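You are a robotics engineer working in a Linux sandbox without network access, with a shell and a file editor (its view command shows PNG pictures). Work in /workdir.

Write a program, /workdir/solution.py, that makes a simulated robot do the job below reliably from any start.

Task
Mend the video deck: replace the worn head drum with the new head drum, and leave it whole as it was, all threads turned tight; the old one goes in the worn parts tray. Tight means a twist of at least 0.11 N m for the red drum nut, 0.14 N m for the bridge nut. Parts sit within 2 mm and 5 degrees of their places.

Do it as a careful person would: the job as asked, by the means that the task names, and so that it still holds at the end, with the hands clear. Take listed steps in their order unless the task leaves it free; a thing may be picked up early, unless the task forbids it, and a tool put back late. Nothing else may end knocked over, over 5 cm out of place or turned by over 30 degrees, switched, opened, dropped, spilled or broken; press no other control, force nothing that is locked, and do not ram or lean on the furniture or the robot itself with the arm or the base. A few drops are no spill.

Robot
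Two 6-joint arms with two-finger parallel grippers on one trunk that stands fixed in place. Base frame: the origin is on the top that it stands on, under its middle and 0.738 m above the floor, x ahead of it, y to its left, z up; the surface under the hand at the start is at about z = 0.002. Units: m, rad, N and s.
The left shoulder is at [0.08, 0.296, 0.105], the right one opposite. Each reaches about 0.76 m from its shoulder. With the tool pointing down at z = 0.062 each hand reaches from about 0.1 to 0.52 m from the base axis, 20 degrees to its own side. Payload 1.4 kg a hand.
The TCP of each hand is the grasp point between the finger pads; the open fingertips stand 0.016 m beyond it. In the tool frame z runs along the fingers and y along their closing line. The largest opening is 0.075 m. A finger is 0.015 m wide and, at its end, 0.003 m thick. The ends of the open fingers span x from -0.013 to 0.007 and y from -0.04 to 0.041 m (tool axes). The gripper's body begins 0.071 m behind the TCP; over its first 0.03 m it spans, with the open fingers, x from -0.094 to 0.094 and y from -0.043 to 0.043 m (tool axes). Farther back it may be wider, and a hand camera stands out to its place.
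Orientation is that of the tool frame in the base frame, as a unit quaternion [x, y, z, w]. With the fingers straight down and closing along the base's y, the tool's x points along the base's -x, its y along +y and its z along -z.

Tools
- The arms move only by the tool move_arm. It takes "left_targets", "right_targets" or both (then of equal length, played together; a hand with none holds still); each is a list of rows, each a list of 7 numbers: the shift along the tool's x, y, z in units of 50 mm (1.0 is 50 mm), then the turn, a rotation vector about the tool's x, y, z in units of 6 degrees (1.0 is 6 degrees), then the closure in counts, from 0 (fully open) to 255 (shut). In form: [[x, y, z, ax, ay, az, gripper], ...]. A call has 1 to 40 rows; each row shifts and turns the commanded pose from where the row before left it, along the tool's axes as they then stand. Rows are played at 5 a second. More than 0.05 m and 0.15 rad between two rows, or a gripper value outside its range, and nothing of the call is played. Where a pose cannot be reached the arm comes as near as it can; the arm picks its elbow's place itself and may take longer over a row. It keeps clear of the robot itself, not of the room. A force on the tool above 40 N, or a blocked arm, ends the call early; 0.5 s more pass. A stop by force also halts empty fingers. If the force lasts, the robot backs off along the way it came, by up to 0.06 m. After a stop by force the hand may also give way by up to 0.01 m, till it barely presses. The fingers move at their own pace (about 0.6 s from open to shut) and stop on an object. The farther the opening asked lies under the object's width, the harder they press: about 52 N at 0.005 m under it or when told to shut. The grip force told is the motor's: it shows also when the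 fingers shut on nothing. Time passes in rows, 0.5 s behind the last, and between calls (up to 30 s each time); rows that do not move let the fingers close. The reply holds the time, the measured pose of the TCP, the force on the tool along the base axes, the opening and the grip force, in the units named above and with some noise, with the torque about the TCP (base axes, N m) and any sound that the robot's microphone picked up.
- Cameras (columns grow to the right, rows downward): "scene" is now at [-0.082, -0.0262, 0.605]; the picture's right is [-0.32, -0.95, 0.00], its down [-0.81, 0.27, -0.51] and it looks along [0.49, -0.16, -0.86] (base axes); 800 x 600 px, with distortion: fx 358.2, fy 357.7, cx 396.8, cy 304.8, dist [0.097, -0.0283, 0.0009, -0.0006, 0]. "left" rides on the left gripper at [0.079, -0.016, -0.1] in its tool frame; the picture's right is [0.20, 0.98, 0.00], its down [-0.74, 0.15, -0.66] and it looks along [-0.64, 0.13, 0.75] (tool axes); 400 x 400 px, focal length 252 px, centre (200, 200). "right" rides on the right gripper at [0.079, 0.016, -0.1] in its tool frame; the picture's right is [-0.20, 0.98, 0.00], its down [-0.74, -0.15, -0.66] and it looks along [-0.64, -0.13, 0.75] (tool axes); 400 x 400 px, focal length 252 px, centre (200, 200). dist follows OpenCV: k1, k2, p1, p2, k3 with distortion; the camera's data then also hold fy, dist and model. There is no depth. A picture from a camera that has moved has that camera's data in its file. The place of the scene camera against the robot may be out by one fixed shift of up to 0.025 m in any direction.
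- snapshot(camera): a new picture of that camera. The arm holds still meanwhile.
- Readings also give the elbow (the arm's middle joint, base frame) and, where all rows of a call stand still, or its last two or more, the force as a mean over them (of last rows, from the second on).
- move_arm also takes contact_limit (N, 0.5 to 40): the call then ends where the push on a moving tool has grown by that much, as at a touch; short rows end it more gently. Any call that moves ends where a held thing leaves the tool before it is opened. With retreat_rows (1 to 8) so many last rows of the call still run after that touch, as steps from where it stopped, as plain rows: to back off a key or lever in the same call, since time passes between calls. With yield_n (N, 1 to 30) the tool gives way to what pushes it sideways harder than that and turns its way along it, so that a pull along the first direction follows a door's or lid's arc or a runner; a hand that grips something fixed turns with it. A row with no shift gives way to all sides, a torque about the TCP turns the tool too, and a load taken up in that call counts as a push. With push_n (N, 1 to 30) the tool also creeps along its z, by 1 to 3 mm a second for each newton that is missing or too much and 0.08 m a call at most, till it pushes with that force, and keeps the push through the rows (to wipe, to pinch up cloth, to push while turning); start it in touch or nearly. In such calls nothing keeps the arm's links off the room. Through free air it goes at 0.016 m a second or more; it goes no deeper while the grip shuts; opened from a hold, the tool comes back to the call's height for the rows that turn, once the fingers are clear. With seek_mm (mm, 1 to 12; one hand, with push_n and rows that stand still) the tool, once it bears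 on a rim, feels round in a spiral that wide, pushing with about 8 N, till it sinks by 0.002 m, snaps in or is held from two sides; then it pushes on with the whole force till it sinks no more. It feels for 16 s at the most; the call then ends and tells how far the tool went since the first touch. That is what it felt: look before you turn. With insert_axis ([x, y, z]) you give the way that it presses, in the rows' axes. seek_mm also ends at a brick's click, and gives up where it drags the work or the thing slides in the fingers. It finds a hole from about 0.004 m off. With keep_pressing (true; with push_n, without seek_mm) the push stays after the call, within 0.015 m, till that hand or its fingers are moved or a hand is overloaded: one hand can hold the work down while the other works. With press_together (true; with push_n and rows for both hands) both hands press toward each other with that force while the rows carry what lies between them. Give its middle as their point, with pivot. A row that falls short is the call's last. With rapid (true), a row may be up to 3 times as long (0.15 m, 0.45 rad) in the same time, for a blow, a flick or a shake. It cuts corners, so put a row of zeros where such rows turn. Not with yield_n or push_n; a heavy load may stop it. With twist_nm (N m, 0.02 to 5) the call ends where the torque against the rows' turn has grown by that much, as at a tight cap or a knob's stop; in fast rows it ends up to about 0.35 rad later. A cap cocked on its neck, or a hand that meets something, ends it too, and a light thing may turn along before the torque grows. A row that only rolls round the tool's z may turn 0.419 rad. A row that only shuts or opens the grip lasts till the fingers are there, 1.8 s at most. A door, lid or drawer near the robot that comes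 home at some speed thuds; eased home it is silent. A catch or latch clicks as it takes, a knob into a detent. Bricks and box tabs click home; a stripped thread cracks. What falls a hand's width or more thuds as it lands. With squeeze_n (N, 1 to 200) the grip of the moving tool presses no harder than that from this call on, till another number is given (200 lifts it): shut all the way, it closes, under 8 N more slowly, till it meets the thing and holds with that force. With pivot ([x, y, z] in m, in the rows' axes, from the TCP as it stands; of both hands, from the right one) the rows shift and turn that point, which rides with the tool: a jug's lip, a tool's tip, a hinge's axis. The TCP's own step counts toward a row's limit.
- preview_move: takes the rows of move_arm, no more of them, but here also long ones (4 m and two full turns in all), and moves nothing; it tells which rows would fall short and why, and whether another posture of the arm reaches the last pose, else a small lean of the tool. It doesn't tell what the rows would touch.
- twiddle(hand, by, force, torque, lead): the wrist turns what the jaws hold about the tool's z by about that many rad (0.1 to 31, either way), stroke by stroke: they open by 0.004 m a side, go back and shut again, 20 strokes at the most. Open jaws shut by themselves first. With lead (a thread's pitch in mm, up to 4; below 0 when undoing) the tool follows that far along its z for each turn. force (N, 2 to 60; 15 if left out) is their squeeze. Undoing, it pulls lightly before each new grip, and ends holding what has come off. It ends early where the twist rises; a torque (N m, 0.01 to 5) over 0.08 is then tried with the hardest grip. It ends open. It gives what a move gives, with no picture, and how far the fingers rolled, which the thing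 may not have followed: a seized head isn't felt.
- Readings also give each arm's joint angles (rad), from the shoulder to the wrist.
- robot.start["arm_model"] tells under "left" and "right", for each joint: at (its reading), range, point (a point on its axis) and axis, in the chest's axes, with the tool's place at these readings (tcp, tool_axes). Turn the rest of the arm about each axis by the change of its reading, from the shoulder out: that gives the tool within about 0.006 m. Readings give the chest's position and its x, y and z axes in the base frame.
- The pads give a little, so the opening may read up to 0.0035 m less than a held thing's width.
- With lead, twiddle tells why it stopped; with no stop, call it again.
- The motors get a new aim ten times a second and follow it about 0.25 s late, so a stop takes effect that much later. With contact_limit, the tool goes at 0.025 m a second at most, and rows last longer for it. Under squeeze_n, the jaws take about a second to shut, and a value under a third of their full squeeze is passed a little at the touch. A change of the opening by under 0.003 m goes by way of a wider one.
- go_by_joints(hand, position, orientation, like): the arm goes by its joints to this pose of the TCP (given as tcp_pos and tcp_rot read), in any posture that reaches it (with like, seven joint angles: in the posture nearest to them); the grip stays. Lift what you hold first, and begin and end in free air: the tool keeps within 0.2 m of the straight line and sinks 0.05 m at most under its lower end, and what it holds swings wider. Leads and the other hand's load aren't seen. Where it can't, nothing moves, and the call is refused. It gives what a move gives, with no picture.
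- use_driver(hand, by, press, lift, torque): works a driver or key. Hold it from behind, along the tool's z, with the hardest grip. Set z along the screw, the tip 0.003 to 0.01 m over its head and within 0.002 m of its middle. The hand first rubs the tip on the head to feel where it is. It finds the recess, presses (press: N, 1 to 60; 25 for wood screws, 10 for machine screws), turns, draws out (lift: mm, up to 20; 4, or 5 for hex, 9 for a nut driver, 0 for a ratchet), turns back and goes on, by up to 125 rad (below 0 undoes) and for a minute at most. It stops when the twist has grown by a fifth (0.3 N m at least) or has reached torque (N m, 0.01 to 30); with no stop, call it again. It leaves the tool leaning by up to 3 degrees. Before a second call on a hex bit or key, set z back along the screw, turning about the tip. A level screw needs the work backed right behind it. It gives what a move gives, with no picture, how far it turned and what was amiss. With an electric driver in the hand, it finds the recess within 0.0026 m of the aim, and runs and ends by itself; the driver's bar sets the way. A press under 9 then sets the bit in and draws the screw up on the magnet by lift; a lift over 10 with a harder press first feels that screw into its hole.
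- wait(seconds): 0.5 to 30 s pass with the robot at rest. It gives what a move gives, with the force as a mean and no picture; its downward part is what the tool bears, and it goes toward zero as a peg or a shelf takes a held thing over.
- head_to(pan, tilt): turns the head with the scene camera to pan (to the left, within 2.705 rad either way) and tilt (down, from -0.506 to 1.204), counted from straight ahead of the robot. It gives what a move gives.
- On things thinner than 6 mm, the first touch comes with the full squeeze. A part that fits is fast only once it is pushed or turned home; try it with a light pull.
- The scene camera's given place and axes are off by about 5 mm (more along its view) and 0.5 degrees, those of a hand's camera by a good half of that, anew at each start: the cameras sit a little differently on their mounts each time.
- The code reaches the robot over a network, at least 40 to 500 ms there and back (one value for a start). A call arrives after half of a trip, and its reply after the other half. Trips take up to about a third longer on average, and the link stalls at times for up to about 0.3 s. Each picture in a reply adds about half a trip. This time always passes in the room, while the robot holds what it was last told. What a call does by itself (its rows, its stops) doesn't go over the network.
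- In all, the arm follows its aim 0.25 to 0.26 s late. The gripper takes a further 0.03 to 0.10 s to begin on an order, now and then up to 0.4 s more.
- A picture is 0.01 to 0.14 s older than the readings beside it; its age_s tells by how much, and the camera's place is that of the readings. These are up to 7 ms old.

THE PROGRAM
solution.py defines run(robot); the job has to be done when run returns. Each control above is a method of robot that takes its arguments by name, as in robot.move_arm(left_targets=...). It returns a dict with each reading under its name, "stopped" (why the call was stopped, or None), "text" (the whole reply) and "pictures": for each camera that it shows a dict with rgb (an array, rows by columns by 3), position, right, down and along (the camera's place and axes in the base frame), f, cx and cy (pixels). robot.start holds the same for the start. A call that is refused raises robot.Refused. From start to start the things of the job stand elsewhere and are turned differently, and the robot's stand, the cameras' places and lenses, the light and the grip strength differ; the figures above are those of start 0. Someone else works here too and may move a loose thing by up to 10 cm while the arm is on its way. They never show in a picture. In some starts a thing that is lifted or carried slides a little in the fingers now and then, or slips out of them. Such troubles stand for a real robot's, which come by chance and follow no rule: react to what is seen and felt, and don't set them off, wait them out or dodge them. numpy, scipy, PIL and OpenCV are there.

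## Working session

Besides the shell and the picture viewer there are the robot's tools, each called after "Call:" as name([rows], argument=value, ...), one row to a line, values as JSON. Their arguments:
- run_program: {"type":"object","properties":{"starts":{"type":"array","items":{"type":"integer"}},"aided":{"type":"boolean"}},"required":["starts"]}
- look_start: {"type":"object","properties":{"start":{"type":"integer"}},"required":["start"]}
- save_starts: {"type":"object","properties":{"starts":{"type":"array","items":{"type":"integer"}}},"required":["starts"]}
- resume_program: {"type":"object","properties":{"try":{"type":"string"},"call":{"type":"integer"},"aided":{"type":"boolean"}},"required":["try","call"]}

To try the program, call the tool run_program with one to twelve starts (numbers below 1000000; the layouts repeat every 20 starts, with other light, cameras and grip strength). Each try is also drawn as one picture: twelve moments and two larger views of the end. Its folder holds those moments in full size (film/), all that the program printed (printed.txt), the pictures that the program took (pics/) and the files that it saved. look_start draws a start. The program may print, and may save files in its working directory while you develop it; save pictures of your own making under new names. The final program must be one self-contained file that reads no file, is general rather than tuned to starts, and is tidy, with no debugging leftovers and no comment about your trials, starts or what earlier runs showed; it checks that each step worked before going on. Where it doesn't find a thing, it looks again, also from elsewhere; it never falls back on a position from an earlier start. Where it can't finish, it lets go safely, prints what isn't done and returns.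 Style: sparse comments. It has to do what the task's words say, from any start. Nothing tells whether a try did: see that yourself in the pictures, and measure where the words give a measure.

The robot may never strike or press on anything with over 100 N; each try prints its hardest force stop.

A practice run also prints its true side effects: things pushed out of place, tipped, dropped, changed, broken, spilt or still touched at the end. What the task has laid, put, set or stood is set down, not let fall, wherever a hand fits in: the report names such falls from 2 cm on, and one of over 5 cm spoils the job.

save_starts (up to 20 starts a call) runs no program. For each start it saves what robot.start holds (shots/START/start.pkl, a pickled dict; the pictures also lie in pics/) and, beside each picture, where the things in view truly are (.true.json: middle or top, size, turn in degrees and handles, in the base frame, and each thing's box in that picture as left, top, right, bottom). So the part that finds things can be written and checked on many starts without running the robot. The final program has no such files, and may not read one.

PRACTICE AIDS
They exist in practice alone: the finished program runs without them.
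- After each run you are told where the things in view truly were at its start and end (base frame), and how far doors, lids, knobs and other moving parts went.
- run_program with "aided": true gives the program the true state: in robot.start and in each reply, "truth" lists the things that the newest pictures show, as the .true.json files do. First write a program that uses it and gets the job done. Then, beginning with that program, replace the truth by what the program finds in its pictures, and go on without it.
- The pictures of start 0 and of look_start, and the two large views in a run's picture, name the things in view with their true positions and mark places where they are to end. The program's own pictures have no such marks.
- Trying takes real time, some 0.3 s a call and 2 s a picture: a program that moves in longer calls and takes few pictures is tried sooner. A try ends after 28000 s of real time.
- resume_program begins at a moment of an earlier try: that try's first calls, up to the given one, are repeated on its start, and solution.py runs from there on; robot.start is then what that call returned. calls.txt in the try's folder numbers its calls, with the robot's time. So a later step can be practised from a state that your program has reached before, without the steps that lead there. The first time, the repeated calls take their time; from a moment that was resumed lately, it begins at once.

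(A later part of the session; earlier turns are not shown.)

```bash
cd /workdir; ls; cat mk.sh; cat vis0.py
```

```text
arm0.py
arm1.py
ba0.py
ba1.py
ba2.py
ba3.py
ba4.py
c0.pkl
dv.py
e1.py
e10.py
e11.py
e2.py
e3.py
e4.py
e5.py
e6.py
e7.py
e8.py
e9.py
f0.py
f1.py
f2.py
fp.json
it1.pkl
k1.pkl
k1.py
k2.py
k3.py
kin.py
lib0.py
m0.py
m1.py
mk.sh
p0.json
p1.json
p2.json
pics
runs
shots
solution.py
start0
summ.py
t1.py
t2.py
t3.py
t4.py
v
vis0.py
vw.py
x0.py
#!/bin/bash
cd /workdir
( cat vis0.py; grep -v "^from vis0" m0.py; echo "PP=$(cat p0.json)"; cat arm1.py "$@" ) > solution.py
python3 -c "import solution"
import numpy as np, cv2
from scipy.spatial.transform import Rotation as Rot
DARK=(-1/3,-1/3,-1/3);LIGHT=(1/3,1/3,1/3);YELLOW=(.5,.5,-1);GREEN=(-.5,1,-.5);WARM=(.7,0,-.7);RED=(1,-.5,-.5);ORANGE=(.7,-.7,0);ANY=(0,0,0)
def frame(R=np.eye(3),p=(0,0,0)):
    T=np.eye(4);T[:3,:3]=R;T[:3,3]=p;return T
def rot(v): return cv2.Rodrigues(np.array(v,float))[0]
def rz(deg): return rot([0,0,np.radians(deg)])
def inv(T): return frame(T[:3,:3].T,-T[:3,:3].T@T[:3,3])
def apply(T,P): return np.asarray(P)@T[:3,:3].T+T[:3,3]
def unit(v): return v/np.maximum(np.linalg.norm(v,axis=-1,keepdims=True),1e-9)
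class Solid:
    def __init__(s,x,y,z0,z1,a,b=None,tint=None,yaw=0,use='tls',face=None,n=None,opaque=True):
        s.x,s.y,s.z0,s.z1,s.a,s.b,s.tint,s.yaw,s.use,s.face,s.opaque=x,y,z0,z1,a,b,tint,yaw,use,face,opaque
        s.n=n or ((int(np.clip(a*2,12,48)),0) if b is None else (int(np.clip(a/2,2,30)),int(np.clip(b/2,2,30))))
        s.nz=4
    def edges(s,eye):
        c=np.array([s.x,s.y,0.]);R=rz(s.yaw);e=(eye-c)@R
        if s.b is None:
            t=np.arange(s.n[0])*2*np.pi/s.n[0];N=np.c_[np.cos(t),np.sin(t),0*t];P=N*s.a
            d=np.hypot(*e[:2]);t=np.arctan2(e[1],e[0])+np.array([-1,1])*np.arccos(min(s.a/max(d,1e-6),1))
            VN=np.c_[np.cos(t),np.sin(t),0*t];V=VN*s.a;vok=np.full(2,d>s.a*1.2)
        else:
            u,v=[(np.arange(k)+.5)/k*2-1 for k in s.n]
            P=np.vstack([np.c_[u,0*u+g,0*u] for g in(-1,1)]+[np.c_[0*v+g,v,0*v] for g in(-1,1)])*[s.a,s.b,0]
            N=np.vstack([np.c_[0*u,0*u+g,0*u] for g in(-1,1)]+[np.c_[0*v+g,0*v,0*v] for g in(-1,1)])
            VN=np.array([[1,1,0],[1,-1,0],[-1,1,0],[-1,-1,0.]]);V=VN*[s.a,s.b,0]
            f=((e-V)*VN)[:,:2]>0;vok=f[:,0]!=f[:,1]
        near=((e-P)*N).sum(1)>0;Z=np.array([0,0,1.]);Tn=np.cross(Z,N)
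        out=[]
        if 't' in s.use: out.append((P+Z*s.z1,Tn,N,s.tint,~near))
        if 'l' in s.use: out.append((P+Z*s.z0,Tn,N,s.tint,near))
        if s.face is not None: out.append((P+Z*s.z1,Tn,N,s.face,near))
        if 's' in s.use and s.z1-s.z0>4:
            for z in s.z0+(np.arange(s.nz)+.5)/s.nz*(s.z1-s.z0): out.append((V+Z*z,0*V+Z,VN,s.tint,vok))
        return [(p@R.T+c,t@R.T,n@R.T,0*p+w,ok) for p,t,n,w,ok in out]
    def hides(s,eye,P,pad=0.):
        c=np.array([s.x,s.y,0.]);R=rz(s.yaw);e=(eye-c)@R;d=(P-c)@R-e;d[np.abs(d)<1e-9]=1e-9
        def slab(k,lo,hi):
            a,b=(lo-e[k])/d[:,k],(hi-e[k])/d[:,k];return np.minimum(a,b),np.maximum(a,b)
        lo,hi=slab(2,s.z0,s.z1+pad)
        if s.b is None:
            A=(d[:,:2]**2).sum(1);B=d[:,:2]@e[:2];D=B*B-A*(e[:2]@e[:2]-(s.a+pad)**2);q=np.sqrt(np.maximum(D,0))
            spans=[((-B-q)/A,(-B+q)/A)]
        else: spans=[slab(0,-s.a-pad,s.a+pad),slab(1,-s.b-pad,s.b+pad)]
        for a,b in spans: lo,hi=np.maximum(lo,a),np.minimum(hi,b)
        L=np.linalg.norm(d,axis=1)
        return (lo<hi)&(hi>0)&(lo<1-(3*pad+.5)/L)
def edges(model,eye,raw=False):
    parts=[(k,e) for k,s in enumerate(model) if s.tint is not None for e in s.edges(eye)]
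    P,T,N,W,ok=[np.concatenate([e[i] for k,e in parts]) for i in range(5)]
    own=np.concatenate([np.full(len(e[0]),k) for k,e in parts])
    if raw: return P
    for k,s in enumerate(model):
        if s.opaque and s.z1-s.z0>1.5: ok&=~(s.hides(eye,P,.7)&(own!=k)&(P[:,2]<s.z1-.1))
    return P,T,N,W,ok,own
class View:
    def __init__(s,pic):
        s.rgb=pic['rgb'];s.f=pic['f'];s.c=np.array([pic['cx'],pic['cy']])-.5
        if 'dist' in pic:
            K=np.array([[s.f,0,s.c[0]],[0,pic['fy'],s.c[1]],[0,0,1]]);K2=K.copy();K2[1,1]=s.f
            s.rgb=cv2.undistort(s.rgb,K,np.array(pic['dist'],float),None,K2)
        s.pose=frame(Rot.from_matrix(np.c_[pic['right'],pic['down'],pic['along']]).as_matrix(),np.array(pic['position'])*1000)
        s.img=s.rgb.astype(np.float32);s.free=np.ones(s.rgb.shape[:2],np.uint8)
    def px(s,C): return s.c+s.f*C[...,:2]/np.maximum(C[...,2:],1.)
    def normals(s,T,P,Tn,N):
        uv=s.px(apply(T,P));t=unit(s.px(apply(T,P+Tn*.1))-uv);n=np.c_[-t[:,1],t[:,0]]
        return uv,n*np.sign(((s.px(apply(T,P+N*.1))-uv)*n).sum(1))[:,None]
    def clear(s,uv):
        h,w=s.free.shape;i=np.rint(uv).astype(int)
        return (i[...,0]>2)&(i[...,1]>2)&(i[...,0]<w-3)&(i[...,1]<h-3)&(s.free[i[...,1].clip(0,h-1),i[...,0].clip(0,w-1)]>0)
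    def probe(s,uv,n,W,reach):
        k=np.arange(-reach-3,reach+3.1,.5);t=np.c_[-n[:,1],n[:,0]]
        Q=(uv[:,None]+k[None,:,None]*n[:,None]).astype(np.float32);t=t[:,None].astype(np.float32)
        I=sum(cv2.remap(s.img,Q+t*g,None,cv2.INTER_LINEAR,borderMode=cv2.BORDER_REPLICATE) for g in(-.8,0,.8))/3
        I=cv2.GaussianBlur(I,(5,1),1.)
        step=I[:,:-4]-I[:,4:];level=cv2.blur(I,(13,1))[:,2:-2]+12
        plain=~W.any(1);r=np.where(plain[:,None],.6*np.linalg.norm(step/level,axis=2),((step/level)*W[:,None]).sum(2));k=k[2:-2]
        peak=np.zeros_like(r);peak[:,1:-1]=(r[:,1:-1]>=r[:,:-2])&(r[:,1:-1]>r[:,2:])
        j=np.argmax(peak*r*np.exp(-.5*(k/reach*1.3)**2)*(np.abs(k)<=reach),1).clip(1,len(k)-2);i=np.arange(len(j))
        W=np.where(plain[:,None],.6*unit((step/level)[i,j]),W);g=(step*(W/level[i,j])[:,None]).sum(2)
        for _ in range(2): j=(j+np.argmax(np.c_[g[i,j-1],g[i,j],g[i,j+1]],1)-1).clip(1,len(k)-2)
        a,b,c=g[i,j-1],g[i,j],g[i,j+1]
        off=k[j]+.25*np.clip((a-c)/np.minimum(a-2*b+c,-1e-6),-1,1)
        return off,b*(np.abs(off)<=reach)
def track(view,model,T,sig=(5,5,5,.05,.05,.05),reach=(8,5,3,2,2),centre=(0,0,0)):
    prior=T;info=np.diag(1/np.array(sig,float)**2);centre=np.array(centre,float);x=np.zeros(6)
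    def at(x): R=rot(x[3:]);return prior@frame(R,centre-R@centre+x[:3])
    for rch in reach:
        T=at(x);P,Tn,N,W,ok,own=edges(model,inv(T)[:3,3])
        uv,n=view.normals(T,P,Tn,N);ok&=view.clear(uv)&(apply(T,P)[:,2]>20)
        P,uv,n,W=P[ok],uv[ok],n[ok],W[ok]
        off,g=view.probe(uv,n,W,rch);goal=uv+n*off[:,None];w0=np.clip((g-.04)/.15,0,1)
        for it in range(4):
            uv=view.px(apply(at(x),P));r=((goal-uv)*n).sum(1)
            J=np.stack([((view.px(apply(at(x+d),P))-uv)*n).sum(1)/d.sum() for d in np.diag([.01]*3+[1e-4]*3)],1)
            w=w0/(1+(r/(rch/4))**2)**2
            H=(J*w[:,None]).T@J/(rch/2)**2+info
            x=x+np.linalg.solve(H,(J*w[:,None]).T@r/(rch/2)**2-info@x)
    return at(x),dict(share=float(((np.abs(r)<1)&(w0>.3)).mean()),n=len(r),cov=np.linalg.inv(H),P=P,r=r,w=w,goal=goal,nrm=n,ok=ok,own=own[ok])
def draw(view,model,T,s=3,m=None,col=(0,0,255)):
    if m is None: m=cv2.resize(np.ascontiguousarray(view.rgb[...,::-1]),None,fx=s,fy=s,interpolation=cv2.INTER_CUBIC)
    P,Tn,N,W,ok,own=edges(model,inv(T)[:3,3]);uv=view.px(apply(T,P));ok&=view.clear(uv)
    for u in uv[ok]: cv2.circle(m,tuple(np.rint((u+.5)*s*4-2).astype(int)),5,col,-1,cv2.LINE_AA,2)
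    return m
class Strand:
    opaque=False
    def __init__(s,a,b,out,n,tint=DARK): s.a,s.b,s.out,s.n,s.tint=np.array(a,float),np.array(b,float),np.array(out,float),n,tint
    def edges(s,eye):
        P=s.a+((np.arange(s.n)+.5)/s.n)[:,None]*(s.b-s.a)
        return [(P,0*P+unit(s.b-s.a),0*P+s.out,0*P+s.tint,np.ones(s.n,bool))]
def slopes(view,blur):
    if not hasattr(view,'g'): view.g={}
    if blur not in view.g:
        I=cv2.GaussianBlur(view.img,(0,0),blur);level=cv2.GaussianBlur(view.img,(0,0),2*blur)+12
        G=np.concatenate([cv2.Sobel(I,-1,*d,ksize=1)/level for d in((1,0),(0,1))],2)*-blur
        view.g[blur]=G*(view.free>0)[...,None]
    return view.g[blur]
def coarse(view,model,T,span=24,rolls=(0,),blur=1.5):
    G=slopes(view,blur);h,w=G.shape[:2];k=np.arange(-span,span+1,2);S=np.stack(np.meshgrid(k,k),-1).reshape(-1,2);best=(-1,T)
    P,Tn,N,W,ok,own=edges(model,inv(T)[:3,3]);ok&=apply(T,P)[:,2]>20
    P,Tn,N,W=P[ok],Tn[ok],N[ok],W[ok];uv=view.px(apply(T,P));ok=(np.abs(uv-[w/2,h/2])<[w/2+span,h/2+span]).all(1)
    if ok.sum()<5: return T,0.
    P,Tn,N,W=P[ok],Tn[ok],N[ok],W[ok];mid=unit(unit(apply(T,P)).mean(0))
    for a in rolls:
        A=frame(rot(mid*np.radians(a)))@T;uv,n=view.normals(A,P,Tn,N)
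        i=np.rint(uv).astype(int)[None]+S[:,None];inside=(i>=0).all(2)&(i[...,0]<w)&(i[...,1]<h)
        r=(G[i[...,1].clip(0,h-1),i[...,0].clip(0,w-1)]*np.c_[W*n[:,:1],W*n[:,1:]].astype(np.float32)).sum(2)
        sc=(np.clip(r/.12,-.3,1)*inside).mean(1)*(1-.15*(S**2).sum(1)/span**2/2);j=np.argmax(sc)
        if sc[j]>best[0]:
            to=unit(np.r_[(view.px(mid*100)+S[j]-view.c)/view.f,1]);best=(sc[j],frame(rot(np.cross(mid,to)))@A)
    return best[1],float(best[0])
```

```bash
cd /workdir; cat arm1.py
```

```text
import pickle,time,json,os,sys
np.set_printoptions(precision=2,suppress=True,linewidth=170)
FV={'Lto': (4.2, -3.2, 15.1), 'Lti': (2.5, -1.1, 16.2), 'Lik': (-8.8, -0.7, 14.2), 'Lib': (-43.8, -2.7, -25.2), 'Lok': (4.2, -8.2, -11.9), 'Lo2': (4.8, -23.3, -49.0), 'Rti': (3.2, -0.7, 14.7), 'Rto': (3.2, 2.0, 16.1), 'Rok': (3.4, 6.9, -12.0), 'Ro2': (3.6, 22.4, -49.7), 'Rik': (-9.1, -1.3, 11.4), 'Rib': (-44.1, 0.7, -24.9)}
def fv(k,op): return np.array(FV[k])+[.9,.7+op/2*(1 if k[0]=='R' else -1),.6]
def fingers(op):
    M=[];g=lambda k:fv(k,op)
    for s,y in(('L',-1),('R',1)):
        M+=[Strand(g(s+'to'),g(s+'ok'),(0,y,0),16),Strand(g(s+'ok'),g(s+'o2'),(0,y,0),16),Strand(g(s+'ti'),g(s+'to'),(0,0,1),2),Strand(g(s+'ti'),g(s+'ik'),(0,-y,0),6),Strand(g(s+'ik'),g(s+'ib'),(0,-y,0),24)]
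    return M
def fmask(v,X,op):
    m=np.zeros_like(v.free)
    for s in 'LR':
        P=[fv(s+k,op) for k in('o2','ok','to','ti','ik','ib')];uv=v.px(apply(X,P))
        uv=np.vstack([uv,uv[-1]+(uv[-1]-uv[-2])*2,uv[0]+(uv[0]-uv[1])*2]);cv2.fillPoly(m,[np.rint(uv).astype(np.int32)],1)
    m[305:]=1;v.free=1-cv2.dilate(m,cv2.getStructuringElement(cv2.MORPH_ELLIPSE,(7,7)))
def down(yaw,lean): return rz(yaw)@rot([0,np.radians(180-lean),0])
def holding(R,G,p): return frame(R,np.asarray(p,float)-R@np.asarray(G,float))
def read(r): return frame(Rot.from_quat(r['right_tcp_rot']).as_matrix(),np.array(r['right_tcp_pos'])*1000)
def rv(R): return Rot.from_matrix(R).as_rotvec()
def azim(p): return np.degrees(np.arctan2(p[1]+300,p[0]-60))
def shift(T,d): return frame(T[:3,:3],T[:3,3]+d)
def about(p,v): R=rot(v);return frame(R,p-R@p)
def twist(x): return frame(rot(x[3:]),x[:3])
def untwist(T): return np.r_[T[:3,3],rv(T[:3,:3])]
def yaw_of(T): return np.degrees(np.arctan2(T[1,0],T[0,0]))
def pp(T): return f'{T[:3,3]} {Rot.from_matrix(T[:3,:3]).as_euler("xyz",degrees=True)}'
class Chain:
    def __init__(s,start):
        m=start['arm_model']['right'];k=[i for i,(lo,hi) in enumerate(m['range']) if hi>lo];chest=np.array(start['chest position'])
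        s.P=(np.array(m['point'])[k]+chest)*1000;s.A=unit(np.array(m['axis'])[k]);s.q0=np.array(m['at'])[k];s.lo,s.hi=np.array(m['range'])[k].T
        s.T0=frame(Rot.from_matrix(np.array(m['tool_axes']).T).as_matrix(),(np.array(m['tcp'])+chest)*1000)
    def forward(s,q):
        T=np.eye(4);A=[];P=[]
        for a,p,d in zip(s.A,s.P,q-s.q0):
            A.append(T[:3,:3]@a);P.append(apply(T,p));T=T@about(p,a*d)
        return T@s.T0,np.array(A),np.array(P)
    def solve(s,T):
        q=s.q0.copy();q[0]=np.radians(azim(T[:3,3]));q[5]=(q[0]-np.radians(yaw_of(T[:,1:]))+1.5*np.pi)%(2*np.pi)-np.pi
        for _ in range(25):
            F,A,P=s.forward(q);e=np.r_[(T[:3,3]-F[:3,3])/300,rv(T[:3,:3]@F[:3,:3].T)]
            if np.abs(e).max()<1e-4: return min((q-s.lo).min(),(s.hi-q).min(),q[2]-.35),A,P,q
            J=np.c_[np.cross(A,F[:3,3]-P)/300,A];d=np.linalg.solve(J@J.T+1e-4*np.eye(6),J@e)
            q+=d*min(1,.5/np.abs(d).max());q[2]=max(q[2],.2)
        return -1,A,P,q
class Frame:
    """x: 6 joint offsets, 2 sags, 6 hand, 4 deck"""
    SIG=np.r_[.015,.015,.02,.035,.035,.035,.003,.004,2,2,2,.01,.01,.01,15,15,.7,.1]
    def __init__(s,start):
        s.chain=Chain(start);s.x=np.zeros(18);s.C=np.diag(s.SIG**2)
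    def error(s,T,A,P,x):
        d=x[:6].copy();hand=apply(T,[0,0,-90]);mass=((P[1]+P[2])/2,1.2),((P[2]+P[3])/2,.9),(P[4],.4),(hand,.8)
        for j in(1,2): d[j]+=x[5+j]*(sum(np.cross(p-P[j],[0,0,-.0098*m])@A[j] for p,m in mass[j-1:])-(5,4)[j-1])
        E=np.eye(4)
        for a,p,k in zip(A,P,d): E=E@about(p,a*k)
        return E@T@twist(x[8:14])
    def true(s,T): return s.error(T,*s.chain.solve(T)[1:3],s.x)
    def aim(s,T):
        U=T
        for _ in range(3): U=U@inv(s.true(U))@T
        return U
    def margin(s,T): return s.chain.solve(T@inv(s.true(T))@T)[0]
    def deck(s,x=None):
        x=s.x if x is None else x;return frame(rot([0,0,x[17]]),x[14:17])
    def place_deck(s,D):
        s.x[[14,15,17]]=D[0,3],D[1,3],np.radians(yaw_of(D))
        for k in(14,15,17): s.C[k]=s.C[:,k]=0;s.C[k,k]=s.SIG[k]**2
    def update(s,T,seen,cov,centre):
        A,P=s.chain.solve(T)[1:3];c=frame(p=centre)
        miss=lambda x:untwist(inv(seen@c)@inv(s.error(T,A,P,x))@s.deck(x)@c)
        R=cov+np.diag([.4**2]*3+[.003**2]*3);x=s.x.copy()
        for _ in range(3):
            e=miss(x);J=np.stack([(miss(x+d)-e)/d.sum() for d in np.diag(s.SIG*1e-3)],1)
            S=J@s.C@J.T+R;K=s.C@J.T@np.linalg.inv(S);inn=e+J@(s.x-x);x=s.x-K@inn
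        s.x=x;s.C=s.C-K@S@K.T
        return inn@np.linalg.solve(S,inn)
class Arm:
    def __init__(s,robot,state=None):
        s.robot=robot;s.r=robot.start;s.log=[];s.calls=0
        if state:
            st=pickle.load(open(state,'rb'));s.__dict__.update(st);s.F=Frame.__new__(Frame);s.F.chain=Chain(st['start']);s.F.x,s.F.C=st['Fx']
            if 'right_tcp_pos' not in s.r: s.r=st['r0']
        else:
            s.start={k:robot.start[k] for k in('arm_model','chest position')}
            s.cmd=read(s.r);s.grip=0;s.given=inv(View(s.r['pictures']['right']).pose)@s.cmd;s.X=s.given.copy();s.F=Frame(robot.start);s.mem={}
    def keep(s,name):
        s.r0=s.r;s.Fx=s.F.x,s.F.C;print('KEEP',name,'call',s.calls)
        pickle.dump({k:v for k,v in s.__dict__.items() if k not in('robot','r','log','v','F')},open(name+'.pkl','wb'))
    def call(s,name,**k):
        s.calls+=1;r=getattr(s.robot,name)(**k)
        if 'right_tcp_pos' in r: s.r=r
        for l in r['text'].split('\n'):
            if not l.startswith(('left_','right_','time_s','chest','head','right joints allow','taken')): print('   >>',l)
        return r
    @property
    def at(s): return s.F.true(read(s.r))
    @property
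    def width(s): return s.r['right_opening']*1000
    def play(s,Ts,grips=None,**k):
        grips=grips or [s.grip]*len(Ts)
        for i in range(0,len(Ts),40):
            rows=[];T=s.cmd
            for N,g in zip(Ts[i:i+40],grips[i:i+40]):
                d=untwist(inv(T)@N);d=np.r_[d[:3].round(1),d[3:].round(4)];T=T@twist(d)
                rows.append([*map(float,d/np.r_[50,50,50,[np.radians(6)]*3]),float(g)])
            s.call('move_arm',right_targets=rows,**k);s.cmd=T;s.grip=g
            if s.r['stopped'] or 'out of reach' in s.r['text']:
                s.cmd=read(s.r);raise RuntimeError('stopped')
        return s.r
    def steps(s,A,T,step=30,ang=.12):
        v=rv(T[:3,:3]@A[:3,:3].T);d=T[:3,3]-A[:3,3]
        n=int(max(1,np.ceil(np.linalg.norm(d)/step),np.ceil(np.linalg.norm(v)/ang)))
        return [frame(rot(v*i/n)@A[:3,:3],A[:3,3]+d*i/n) for i in range(1,n+1)]
    def go(s,*Ts,step=30,ang=.12,**k):
        path=[s.cmd]
        for T in Ts:
            m=s.F.margin(T)
            if m<.02: print('   MARGIN',m,pp(T))
            path+=s.steps(path[-1],s.F.aim(T),step,ang)
        return s.play(path[1:],**k)
    def nudge(s,d,step=4,**k): return s.play(s.steps(s.cmd,shift(s.cmd,d),step),**k)
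    def settle(s,T,tol=.4,n=5,gain=.8,axes=(1,1,1),G=(0,0,0)):
        for i in range(n):
            e=(apply(T,G)-apply(s.at,G))*axes
            if np.linalg.norm(e)<tol: break
            s.nudge(gain*e)
    def jaws(s,w,**k):
        s.grip=round(float(np.clip((75-w)/75*255,0,255)));return s.play([s.cmd],**k)
    def snap(s,tag=''):
        r=s.call('snapshot',camera='right');v=View(r['pictures']['right'])
        v.read=v.pose@s.given;v.tool=s.F.true(v.read);v.pose=v.tool@inv(s.X);v.op=s.width;fmask(v,s.X,v.op)
        s.log.append(dict(tag=tag,pic=r['pictures']['right'],tool=v.tool,read=v.read,X=s.X,op=v.op,cmd=s.cmd,r=s.r,D=s.F.deck()));s.v=v;return v
    def calibrate(s):
        v=s.snap('cal');v.free[:]=1
        s.X,q=track(v,fingers(v.op),s.given,sig=(3,3,3,.007,.007,.007),reach=(12,8,5,3,2,2),centre=inv(s.given)[:3,3]);print('cal',q['share'],inv(s.X)[:3,3])
    def save(s): pickle.dump(s.log,open('log.pkl','wb'))
    def show(s,tag='',G=(0,0,0)):
        r=s.r;T=read(r)
        print(tag,r['time_s'],apply(inv(s.F.deck())@s.at,G).round(1),'lag',(T[:3,3]-s.cmd[:3,3]).round(1),np.degrees(rv(T[:3,:3]@s.cmd[:3,:3].T)).round(1),'F',r['right_ft_force'],'M',r['right_wrist_torque'],round(s.width,1),r['right_grasp_force'],r['stopped'] or '')
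    def look(s,model,tag='',wide=False,at=(0,25,100)):
        v=s.snap(tag);C=inv(v.pose)@s.F.deck()
        if wide: C,_=coarse(v,model,C,span=40,rolls=(-6,-3,0,3,6))
        C,q=track(v,model,C,sig=(20,20,20,.1,.1,.1),reach=(10,6,4,3,2,2) if wide else (5,3,2,2),centre=(0,0,50))
        chi=s.F.update(v.read,inv(s.X)@C,q['cov'],(0,0,50)) if q['share']>.55 else -1
        v.tool=s.F.true(v.read);v.pose=v.tool@inv(s.X);D=s.F.deck();e=apply(v.pose@C,at)-apply(D,at)
        s.log[-1].update(tool=v.tool,D=D,C=C)
        print('look',tag,q['n'],round(q['share'],2),'chi',round(chi),'res',e);return shift(D,e)
```

```bash
cd /workdir; cat m1.py; cat p2.json; echo; cat x0.py; cat dv.py
```

```text
from vis0 import *
import json
P1=json.load(open('p0.json'))
P1.update(lr=31,lz1=44,dr=31,dz=12,g0=14,g1=22,gz=12.2,hubr=13,dh=3.3,ror=21,roh=3.3,roz=0,rr2=12,rh=3.1,rz0=3.5,bh=3.5,gx=0,gy=-56,gr=12.5,gzz=27,ux=-75,uy=72,nz0=3.75,bz0=2.7,bz1=11.6,tz=12,bx=0,by=0,hub=7,hubz=44)
def S(*a,**k): return Solid(*a,**k)
def move(M,x,y,z):
    import copy;out=[copy.copy(s) for s in M]
    for s in out: s.x+=x;s.y+=y;s.z0+=z;s.z1+=z
    return out
def mdeck(p):
    g=lambda *k:[p[i] for i in k]
    M=[S(0,0,p['pz']-1,p['pz'],p['pa'],p['pb'],WARM,use='t',n=(30,22)),
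       S(p['ox'],p['oy'],p['oz0'],p['oz'],p['orr'],None,DARK,n=(20,0)),S(p['qx'],p['qy'],p['qz'],p['qz'],p['qa'],p['qb'],WARM,n=(12,6)),
       S(0,25,22,44,33),S(0,25,44,84,3),S(-100,12,22,40,6,6),S(95,68,22,44,14,12)]
    for k in(-1,1):
        M+=[S(k*p['rx'],p['ry'],p['rzz'],p['rz'],p['rr'],None,DARK,n=(36,0)),S(k*p['rx'],p['ry'],27,44,8),
            S(k*p['sx'],p['sy'],p['sz'],p['sz'],p['sa'],p['sb'],DARK,yaw=k*p['syaw'],n=(12,2)),S(k*64,25,22,91,7.5),S(k*64,25,91,111,2.5)]
        M+=[S(k*p['scx'],j*p['scy'],p['scz']-1,p['scz'],p['scr'],None,LIGHT,n=(8,0)) for j in(-1,1)]
    for x,y in((p['ax'],p['ay']),(-p['ax'],p['ay']),g('cx','cy'),g('dx','dy')):
        M+=[S(x,y,p['bzz'],p['bz'],p['br'],None,YELLOW,n=(12,0)),S(x,y,27,45,2.5)]
    return M
def mbridge(p): return [S(0,0,p['bz0'],p['bz1'],p['ba'],p['bb'],GREEN,n=(30,7)),S(0,0,p['tz'],p['tz'],p['ta'],p['tb'],ORANGE,n=(15,2))]
def mbridgeh(p): return mbridge(p)+[S(k*64,0,p['bz1'],p['bz1'],p['bh'],None,DARK,n=(12,0)) for k in(-1,1)]
def mnut(p): return [S(0,0,p['nz0'],14,p['nr'],None,WARM,n=(32,0)),S(0,0,14,14,p['nh'],None,DARK,n=(12,0))]
def mred(p): return [S(0,0,p['rz0'],14,p['rr2'],None,RED,n=(32,0)),S(0,0,14,14,p['rh'],None,DARK,n=(12,0))]
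def mrotor(p): return [S(0,0,p['roz'],p['roz1'],p['ror'],None,ANY,n=(48,0)),S(0,0,10,10,p['roh'],None,DARK,n=(16,0))]
def mdrum(p): return [S(0,0,0,p['dz'],p['dr'],None,ANY,n=(48,0),use='ts'),S(0,0,p['gz'],p['gz'],p['g1'],None,GREEN,n=(48,0)),S(0,0,p['gz'],p['gz'],p['g0'],None,(.5,-1,.5),n=(32,0)),S(0,0,p['dz'],p['hubz'],p['hubr'],None,ANY,use='t',n=(32,0),face=ANY),S(0,0,p['dhz'],p['dhz'],p['dh'],None,DARK,n=(16,0))]
def blind(M):
    import copy;out=[copy.copy(s) for s in M]
    for s in out: s.tint=None
    return out
def stack(p,n,nuts=()):
    M=mdeck(p)
    if n>0: M+=blind(move(mdrum(p)[:1],0,25,44))+move(mdrum(p)[1:4 if n==1 else 2],0,25,44)
    if n>1: M+=blind(move(mrotor(p),0,25,66))
    if n>2: M+=move(mred(p),0,25,76)
    if n>3: M+=move(mbridge(p),0,25,91)
    for x in nuts: M+=move(mnut(p),x,25,103)
    return M
{"pa": 120.01470238756524, "pb": 89.99609500903577, "pz": 25.483534737508222, "rx": 49.989730998428485, "ry": -56.000005657102214, "rr": 18.89310007188551, "rz": 31.20262894171353, "hr": 7.0, "hz": 42, "ly": -76.30793697999795, "la": 48.41030049617951, "lb": 5.858993700009428, "lz": 25.536989215704157, "ax": 39.95456155263082, "ay": -21.921629804856526, "cx": -88.03318800332019, "cy": -8.022591662419064, "dx": 92.02625199844267, "dy": -22.133547125414346, "br": 4.584162120267102, "bz": 30.04026003864769, "ox": 102.00183065763326, "oy": -8.023062335958063, "orr": 7.809166940473314, "oz": 46.29367918330596, "sx": 43.114029515726564, "sy": 2.78008467849922, "sa": 25.154126142474645, "sb": 3.4128883215514563, "syaw": 82.00999718251958, "sz": 26.495522757880476, "qx": -74.04743498485956, "qy": 71.49186134805277, "qa": 26.035176814695294, "qb": 11.544022689728875, "qz": 28.00416069330358, "scx": 104.03140220828196, "scy": 74.00926278970208, "scr": 2.33872789617186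, "scz": 28.47402020127783, "ba": 76.87876446695611, "bb": 14.958921824009586, "bz0": 3.4094474630142835, "bz1": 12.273517854025409, "ta": 30.206691284981577, "tb": 4.202492208409361, "tz": 12.603107614547724, "nr": 10.884288636865563, "nh": 2.7252690755366764, "nz0": 4.214204130326911, "nz1": 117, "lr": 31, "lz1": 44, "dr": 31.0, "dz": 12.0, "g0": 16.90651799829253, "g1": 23.97500133584066, "gz": 12.647911380383796, "hubr": 12.877687321736094, "dh": 3.017401857269861, "ror": 21, "roh": 3.2435714976511587, "roz": 2.0, "rr2": 11.969231853153671, "rh": 3.223547064678781, "rz0": 5.119395466717336, "bh": 3.1731023462773833, "gx": 0, "gy": -56, "gr": 12.5, "gzz": 27, "ux": -75, "uy": 72, "bx": 0, "by": 0, "hub": 7, "hubz": 20.07768732173609, "oz0": 26.77574235925238, "rzz": 26.73601777326063, "bzz": 28.41653753006292, "dhz": 20.815818897987427, "roz1": 10.0}
NUT=np.array([-1.5,0,9.])
def survey(a,robot):
    t=[t for t in robot.start['truth'] if t['name']=='video deck'][0];C=np.array(t['centre'])*[1000,1000,0];az=azim(C)
    a.F.place_deck(frame(rz(t['yaw']),C));p=a.cmd[:3,3]
    a.go(frame(down(0,15),[p[0],p[1],170]),frame(down(0,5),[230,-330,150]),frame(down(-20,-10),[220,-370,60]))
    a.calibrate();a.go(frame(down(0,5),[230,-330,155]))
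    for i,(dx,dy,z,yaw,lean) in enumerate([(-40,0,160,0,5),(0,60,150,-70,10),(50,20,160,0,22),(0,-40,150,70,10),(-60,0,210,0,20),(-100,0,150,0,0)]):
        a.go(frame(down(az+yaw,lean),C+rz(az)@[dx,dy,z]));a.look(whole(PP),'s',wide=i<2)
    print('x',np.degrees(a.F.x[:8]),a.F.x[8:11],np.degrees(a.F.x[11:14]),a.F.x[14:17]-C,np.degrees(a.F.x[17])-t['yaw'])
def arc(a,p,y0,y1,lean,G,dz=0,step=6.5):
    n=int(np.ceil(abs(y1-y0)/step));return [a.F.aim(holding(down(y0+(y1-y0)*i/n,lean),G,p+[0,0,dz*i/n])) for i in range(1,n+1)]
def part(a,model,T,tag='',sig=(2,2,2,.01,.01,1e-4),v=None,centre=(0,0,0)):
    v=v or a.v;C,q=track(v,model,inv(v.pose)@T,sig=sig,reach=(6,4,2,2),centre=centre);B=v.pose@C
    print('  part',tag,q['n'],round(q['share'],2),pp(inv(a.F.deck())@B),'in hand',pp(inv(v.tool)@B));return B
YN=[Solid(0,0,-3.25,7,10.9,None,WARM,n=(32,0)),Solid(0,0,7,7,2.6,None,DARK,n=(12,0))]

def cnt(w): return round(float(np.clip((75-w)/75*255,0,255)))
def cycles(a,p,y0,y1,lean,G,n,dz,wide,step=18,**k):
    Ts=[];gs=[];p=p.copy()
    for i in range(n):
        A=arc(a,p,y0,y1,lean,G,dz,step);p[2]+=dz;B=arc(a,p,y1,y0,lean,G,0,step)
        Ts+=[Ts[-1] if Ts else a.cmd]+A+[A[-1]]*2+B+[B[-1]];gs+=[255]*(len(A)+2)+[cnt(wide)]*(len(B)+2)
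    a.play(Ts,gs,rapid=True,**k);return p
def plan(a,p,G,rise=6):
    az=azim(p)
    for half in(60,45,35):
        for lean in(0,4,8,12,16,20):
            if all(a.F.margin(holding(down(az+y,lean),G,p+[0,0,rise+(10 if y==0 else 0)]))>.04 for y in(-half,-half/2,0,half/2,half)): return az,half,lean
def undo(a,x,z,M,mod,wide):
    p=apply(a.F.deck(),[x,25,z]);az,half,lean=plan(a,p,NUT);print('plan',az,half,lean);a.jaws(wide,squeeze_n=20)
    T=holding(down(az-half,lean),NUT,p);a.go(shift(T,[0,0,max(20,140-z)]));a.go(shift(T,[0,0,20]))
    p=apply(a.look(M,'nut',at=(x,25,z)),[x,25,z]);T=holding(down(az-half,lean),NUT,p);a.go(T,step=6);a.show('at',NUT);turns=0
    for k in range(14):
        n=2;p=cycles(a,p,az-half,az+half,lean,NUT,n,.8*half/180,wide);turns+=n*half/180;a.show(f'cyc {turns:.2f}',NUT)
        if k%2 and turns<4:
            D=a.look(M,'nut',at=(x,25,z));part(a,mod,D@frame(p=[x,25,p[2]-2]),sig=(.2,.2,3,1e-3,1e-3,1e-4))
        if turns<3.9: continue
        T=holding(down(az-half,lean),NUT,p);a.jaws(0);z0=a.at[2,3];a.nudge([0,0,9]);a.show('pull',NUT)
        if a.at[2,3]-z0>4: print('OFF',turns);return p,lean,az-half
        a.go(T);a.jaws(wide)
    raise RuntimeError('not off')
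def park(a,q,R,G,wide,high=150):
    T=holding(R,G,q);a.go(holding(down(azim(q),8),G,[q[0],q[1],high]),shift(T,[0,0,60]),shift(T,[0,0,6]));a.snap('above')
    for k in range(3): a.nudge([0,0,-3]);a.show('down',G)
    a.jaws(wide);a.show('open',G);a.go(shift(T,[0,0,25]));a.snap('parked');a.go(shift(T,[0,0,60]),holding(down(azim(q),8),G,[q[0],q[1],high]))
def tour(a,M,tag,n=3):
    C=apply(a.F.deck(),[0,25,0]);az=azim(C)
    for dx,dy,z,yaw,lean in[(0,0,150,0,12),(-10,20,145,-60,10),(-10,-20,145,50,10),(-50,0,150,0,25)][:n]:
        a.go(frame(down(az+yaw,lean),C+rz(az)@[dx,dy,z]));a.look(M,tag)
def bare(): return [s for s in deck(PP) if not(s.a==33)]
from solution import *
def lv(e):
    v=View(e['pic']);v.tool=e['tool'];v.pose=v.tool@inv(e['X']);v.op=e['op'];fmask(v,e['X'],v.op);return v
def load(run): return pickle.load(open(f'/workdir/runs/{run}/log.pkl','rb'))
def grid(ims,n):
    ims=list(ims)+[0*ims[0]]*(-len(ims)%n);return np.vstack([np.hstack(ims[i:i+n]) for i in range(0,len(ims),n)])
```

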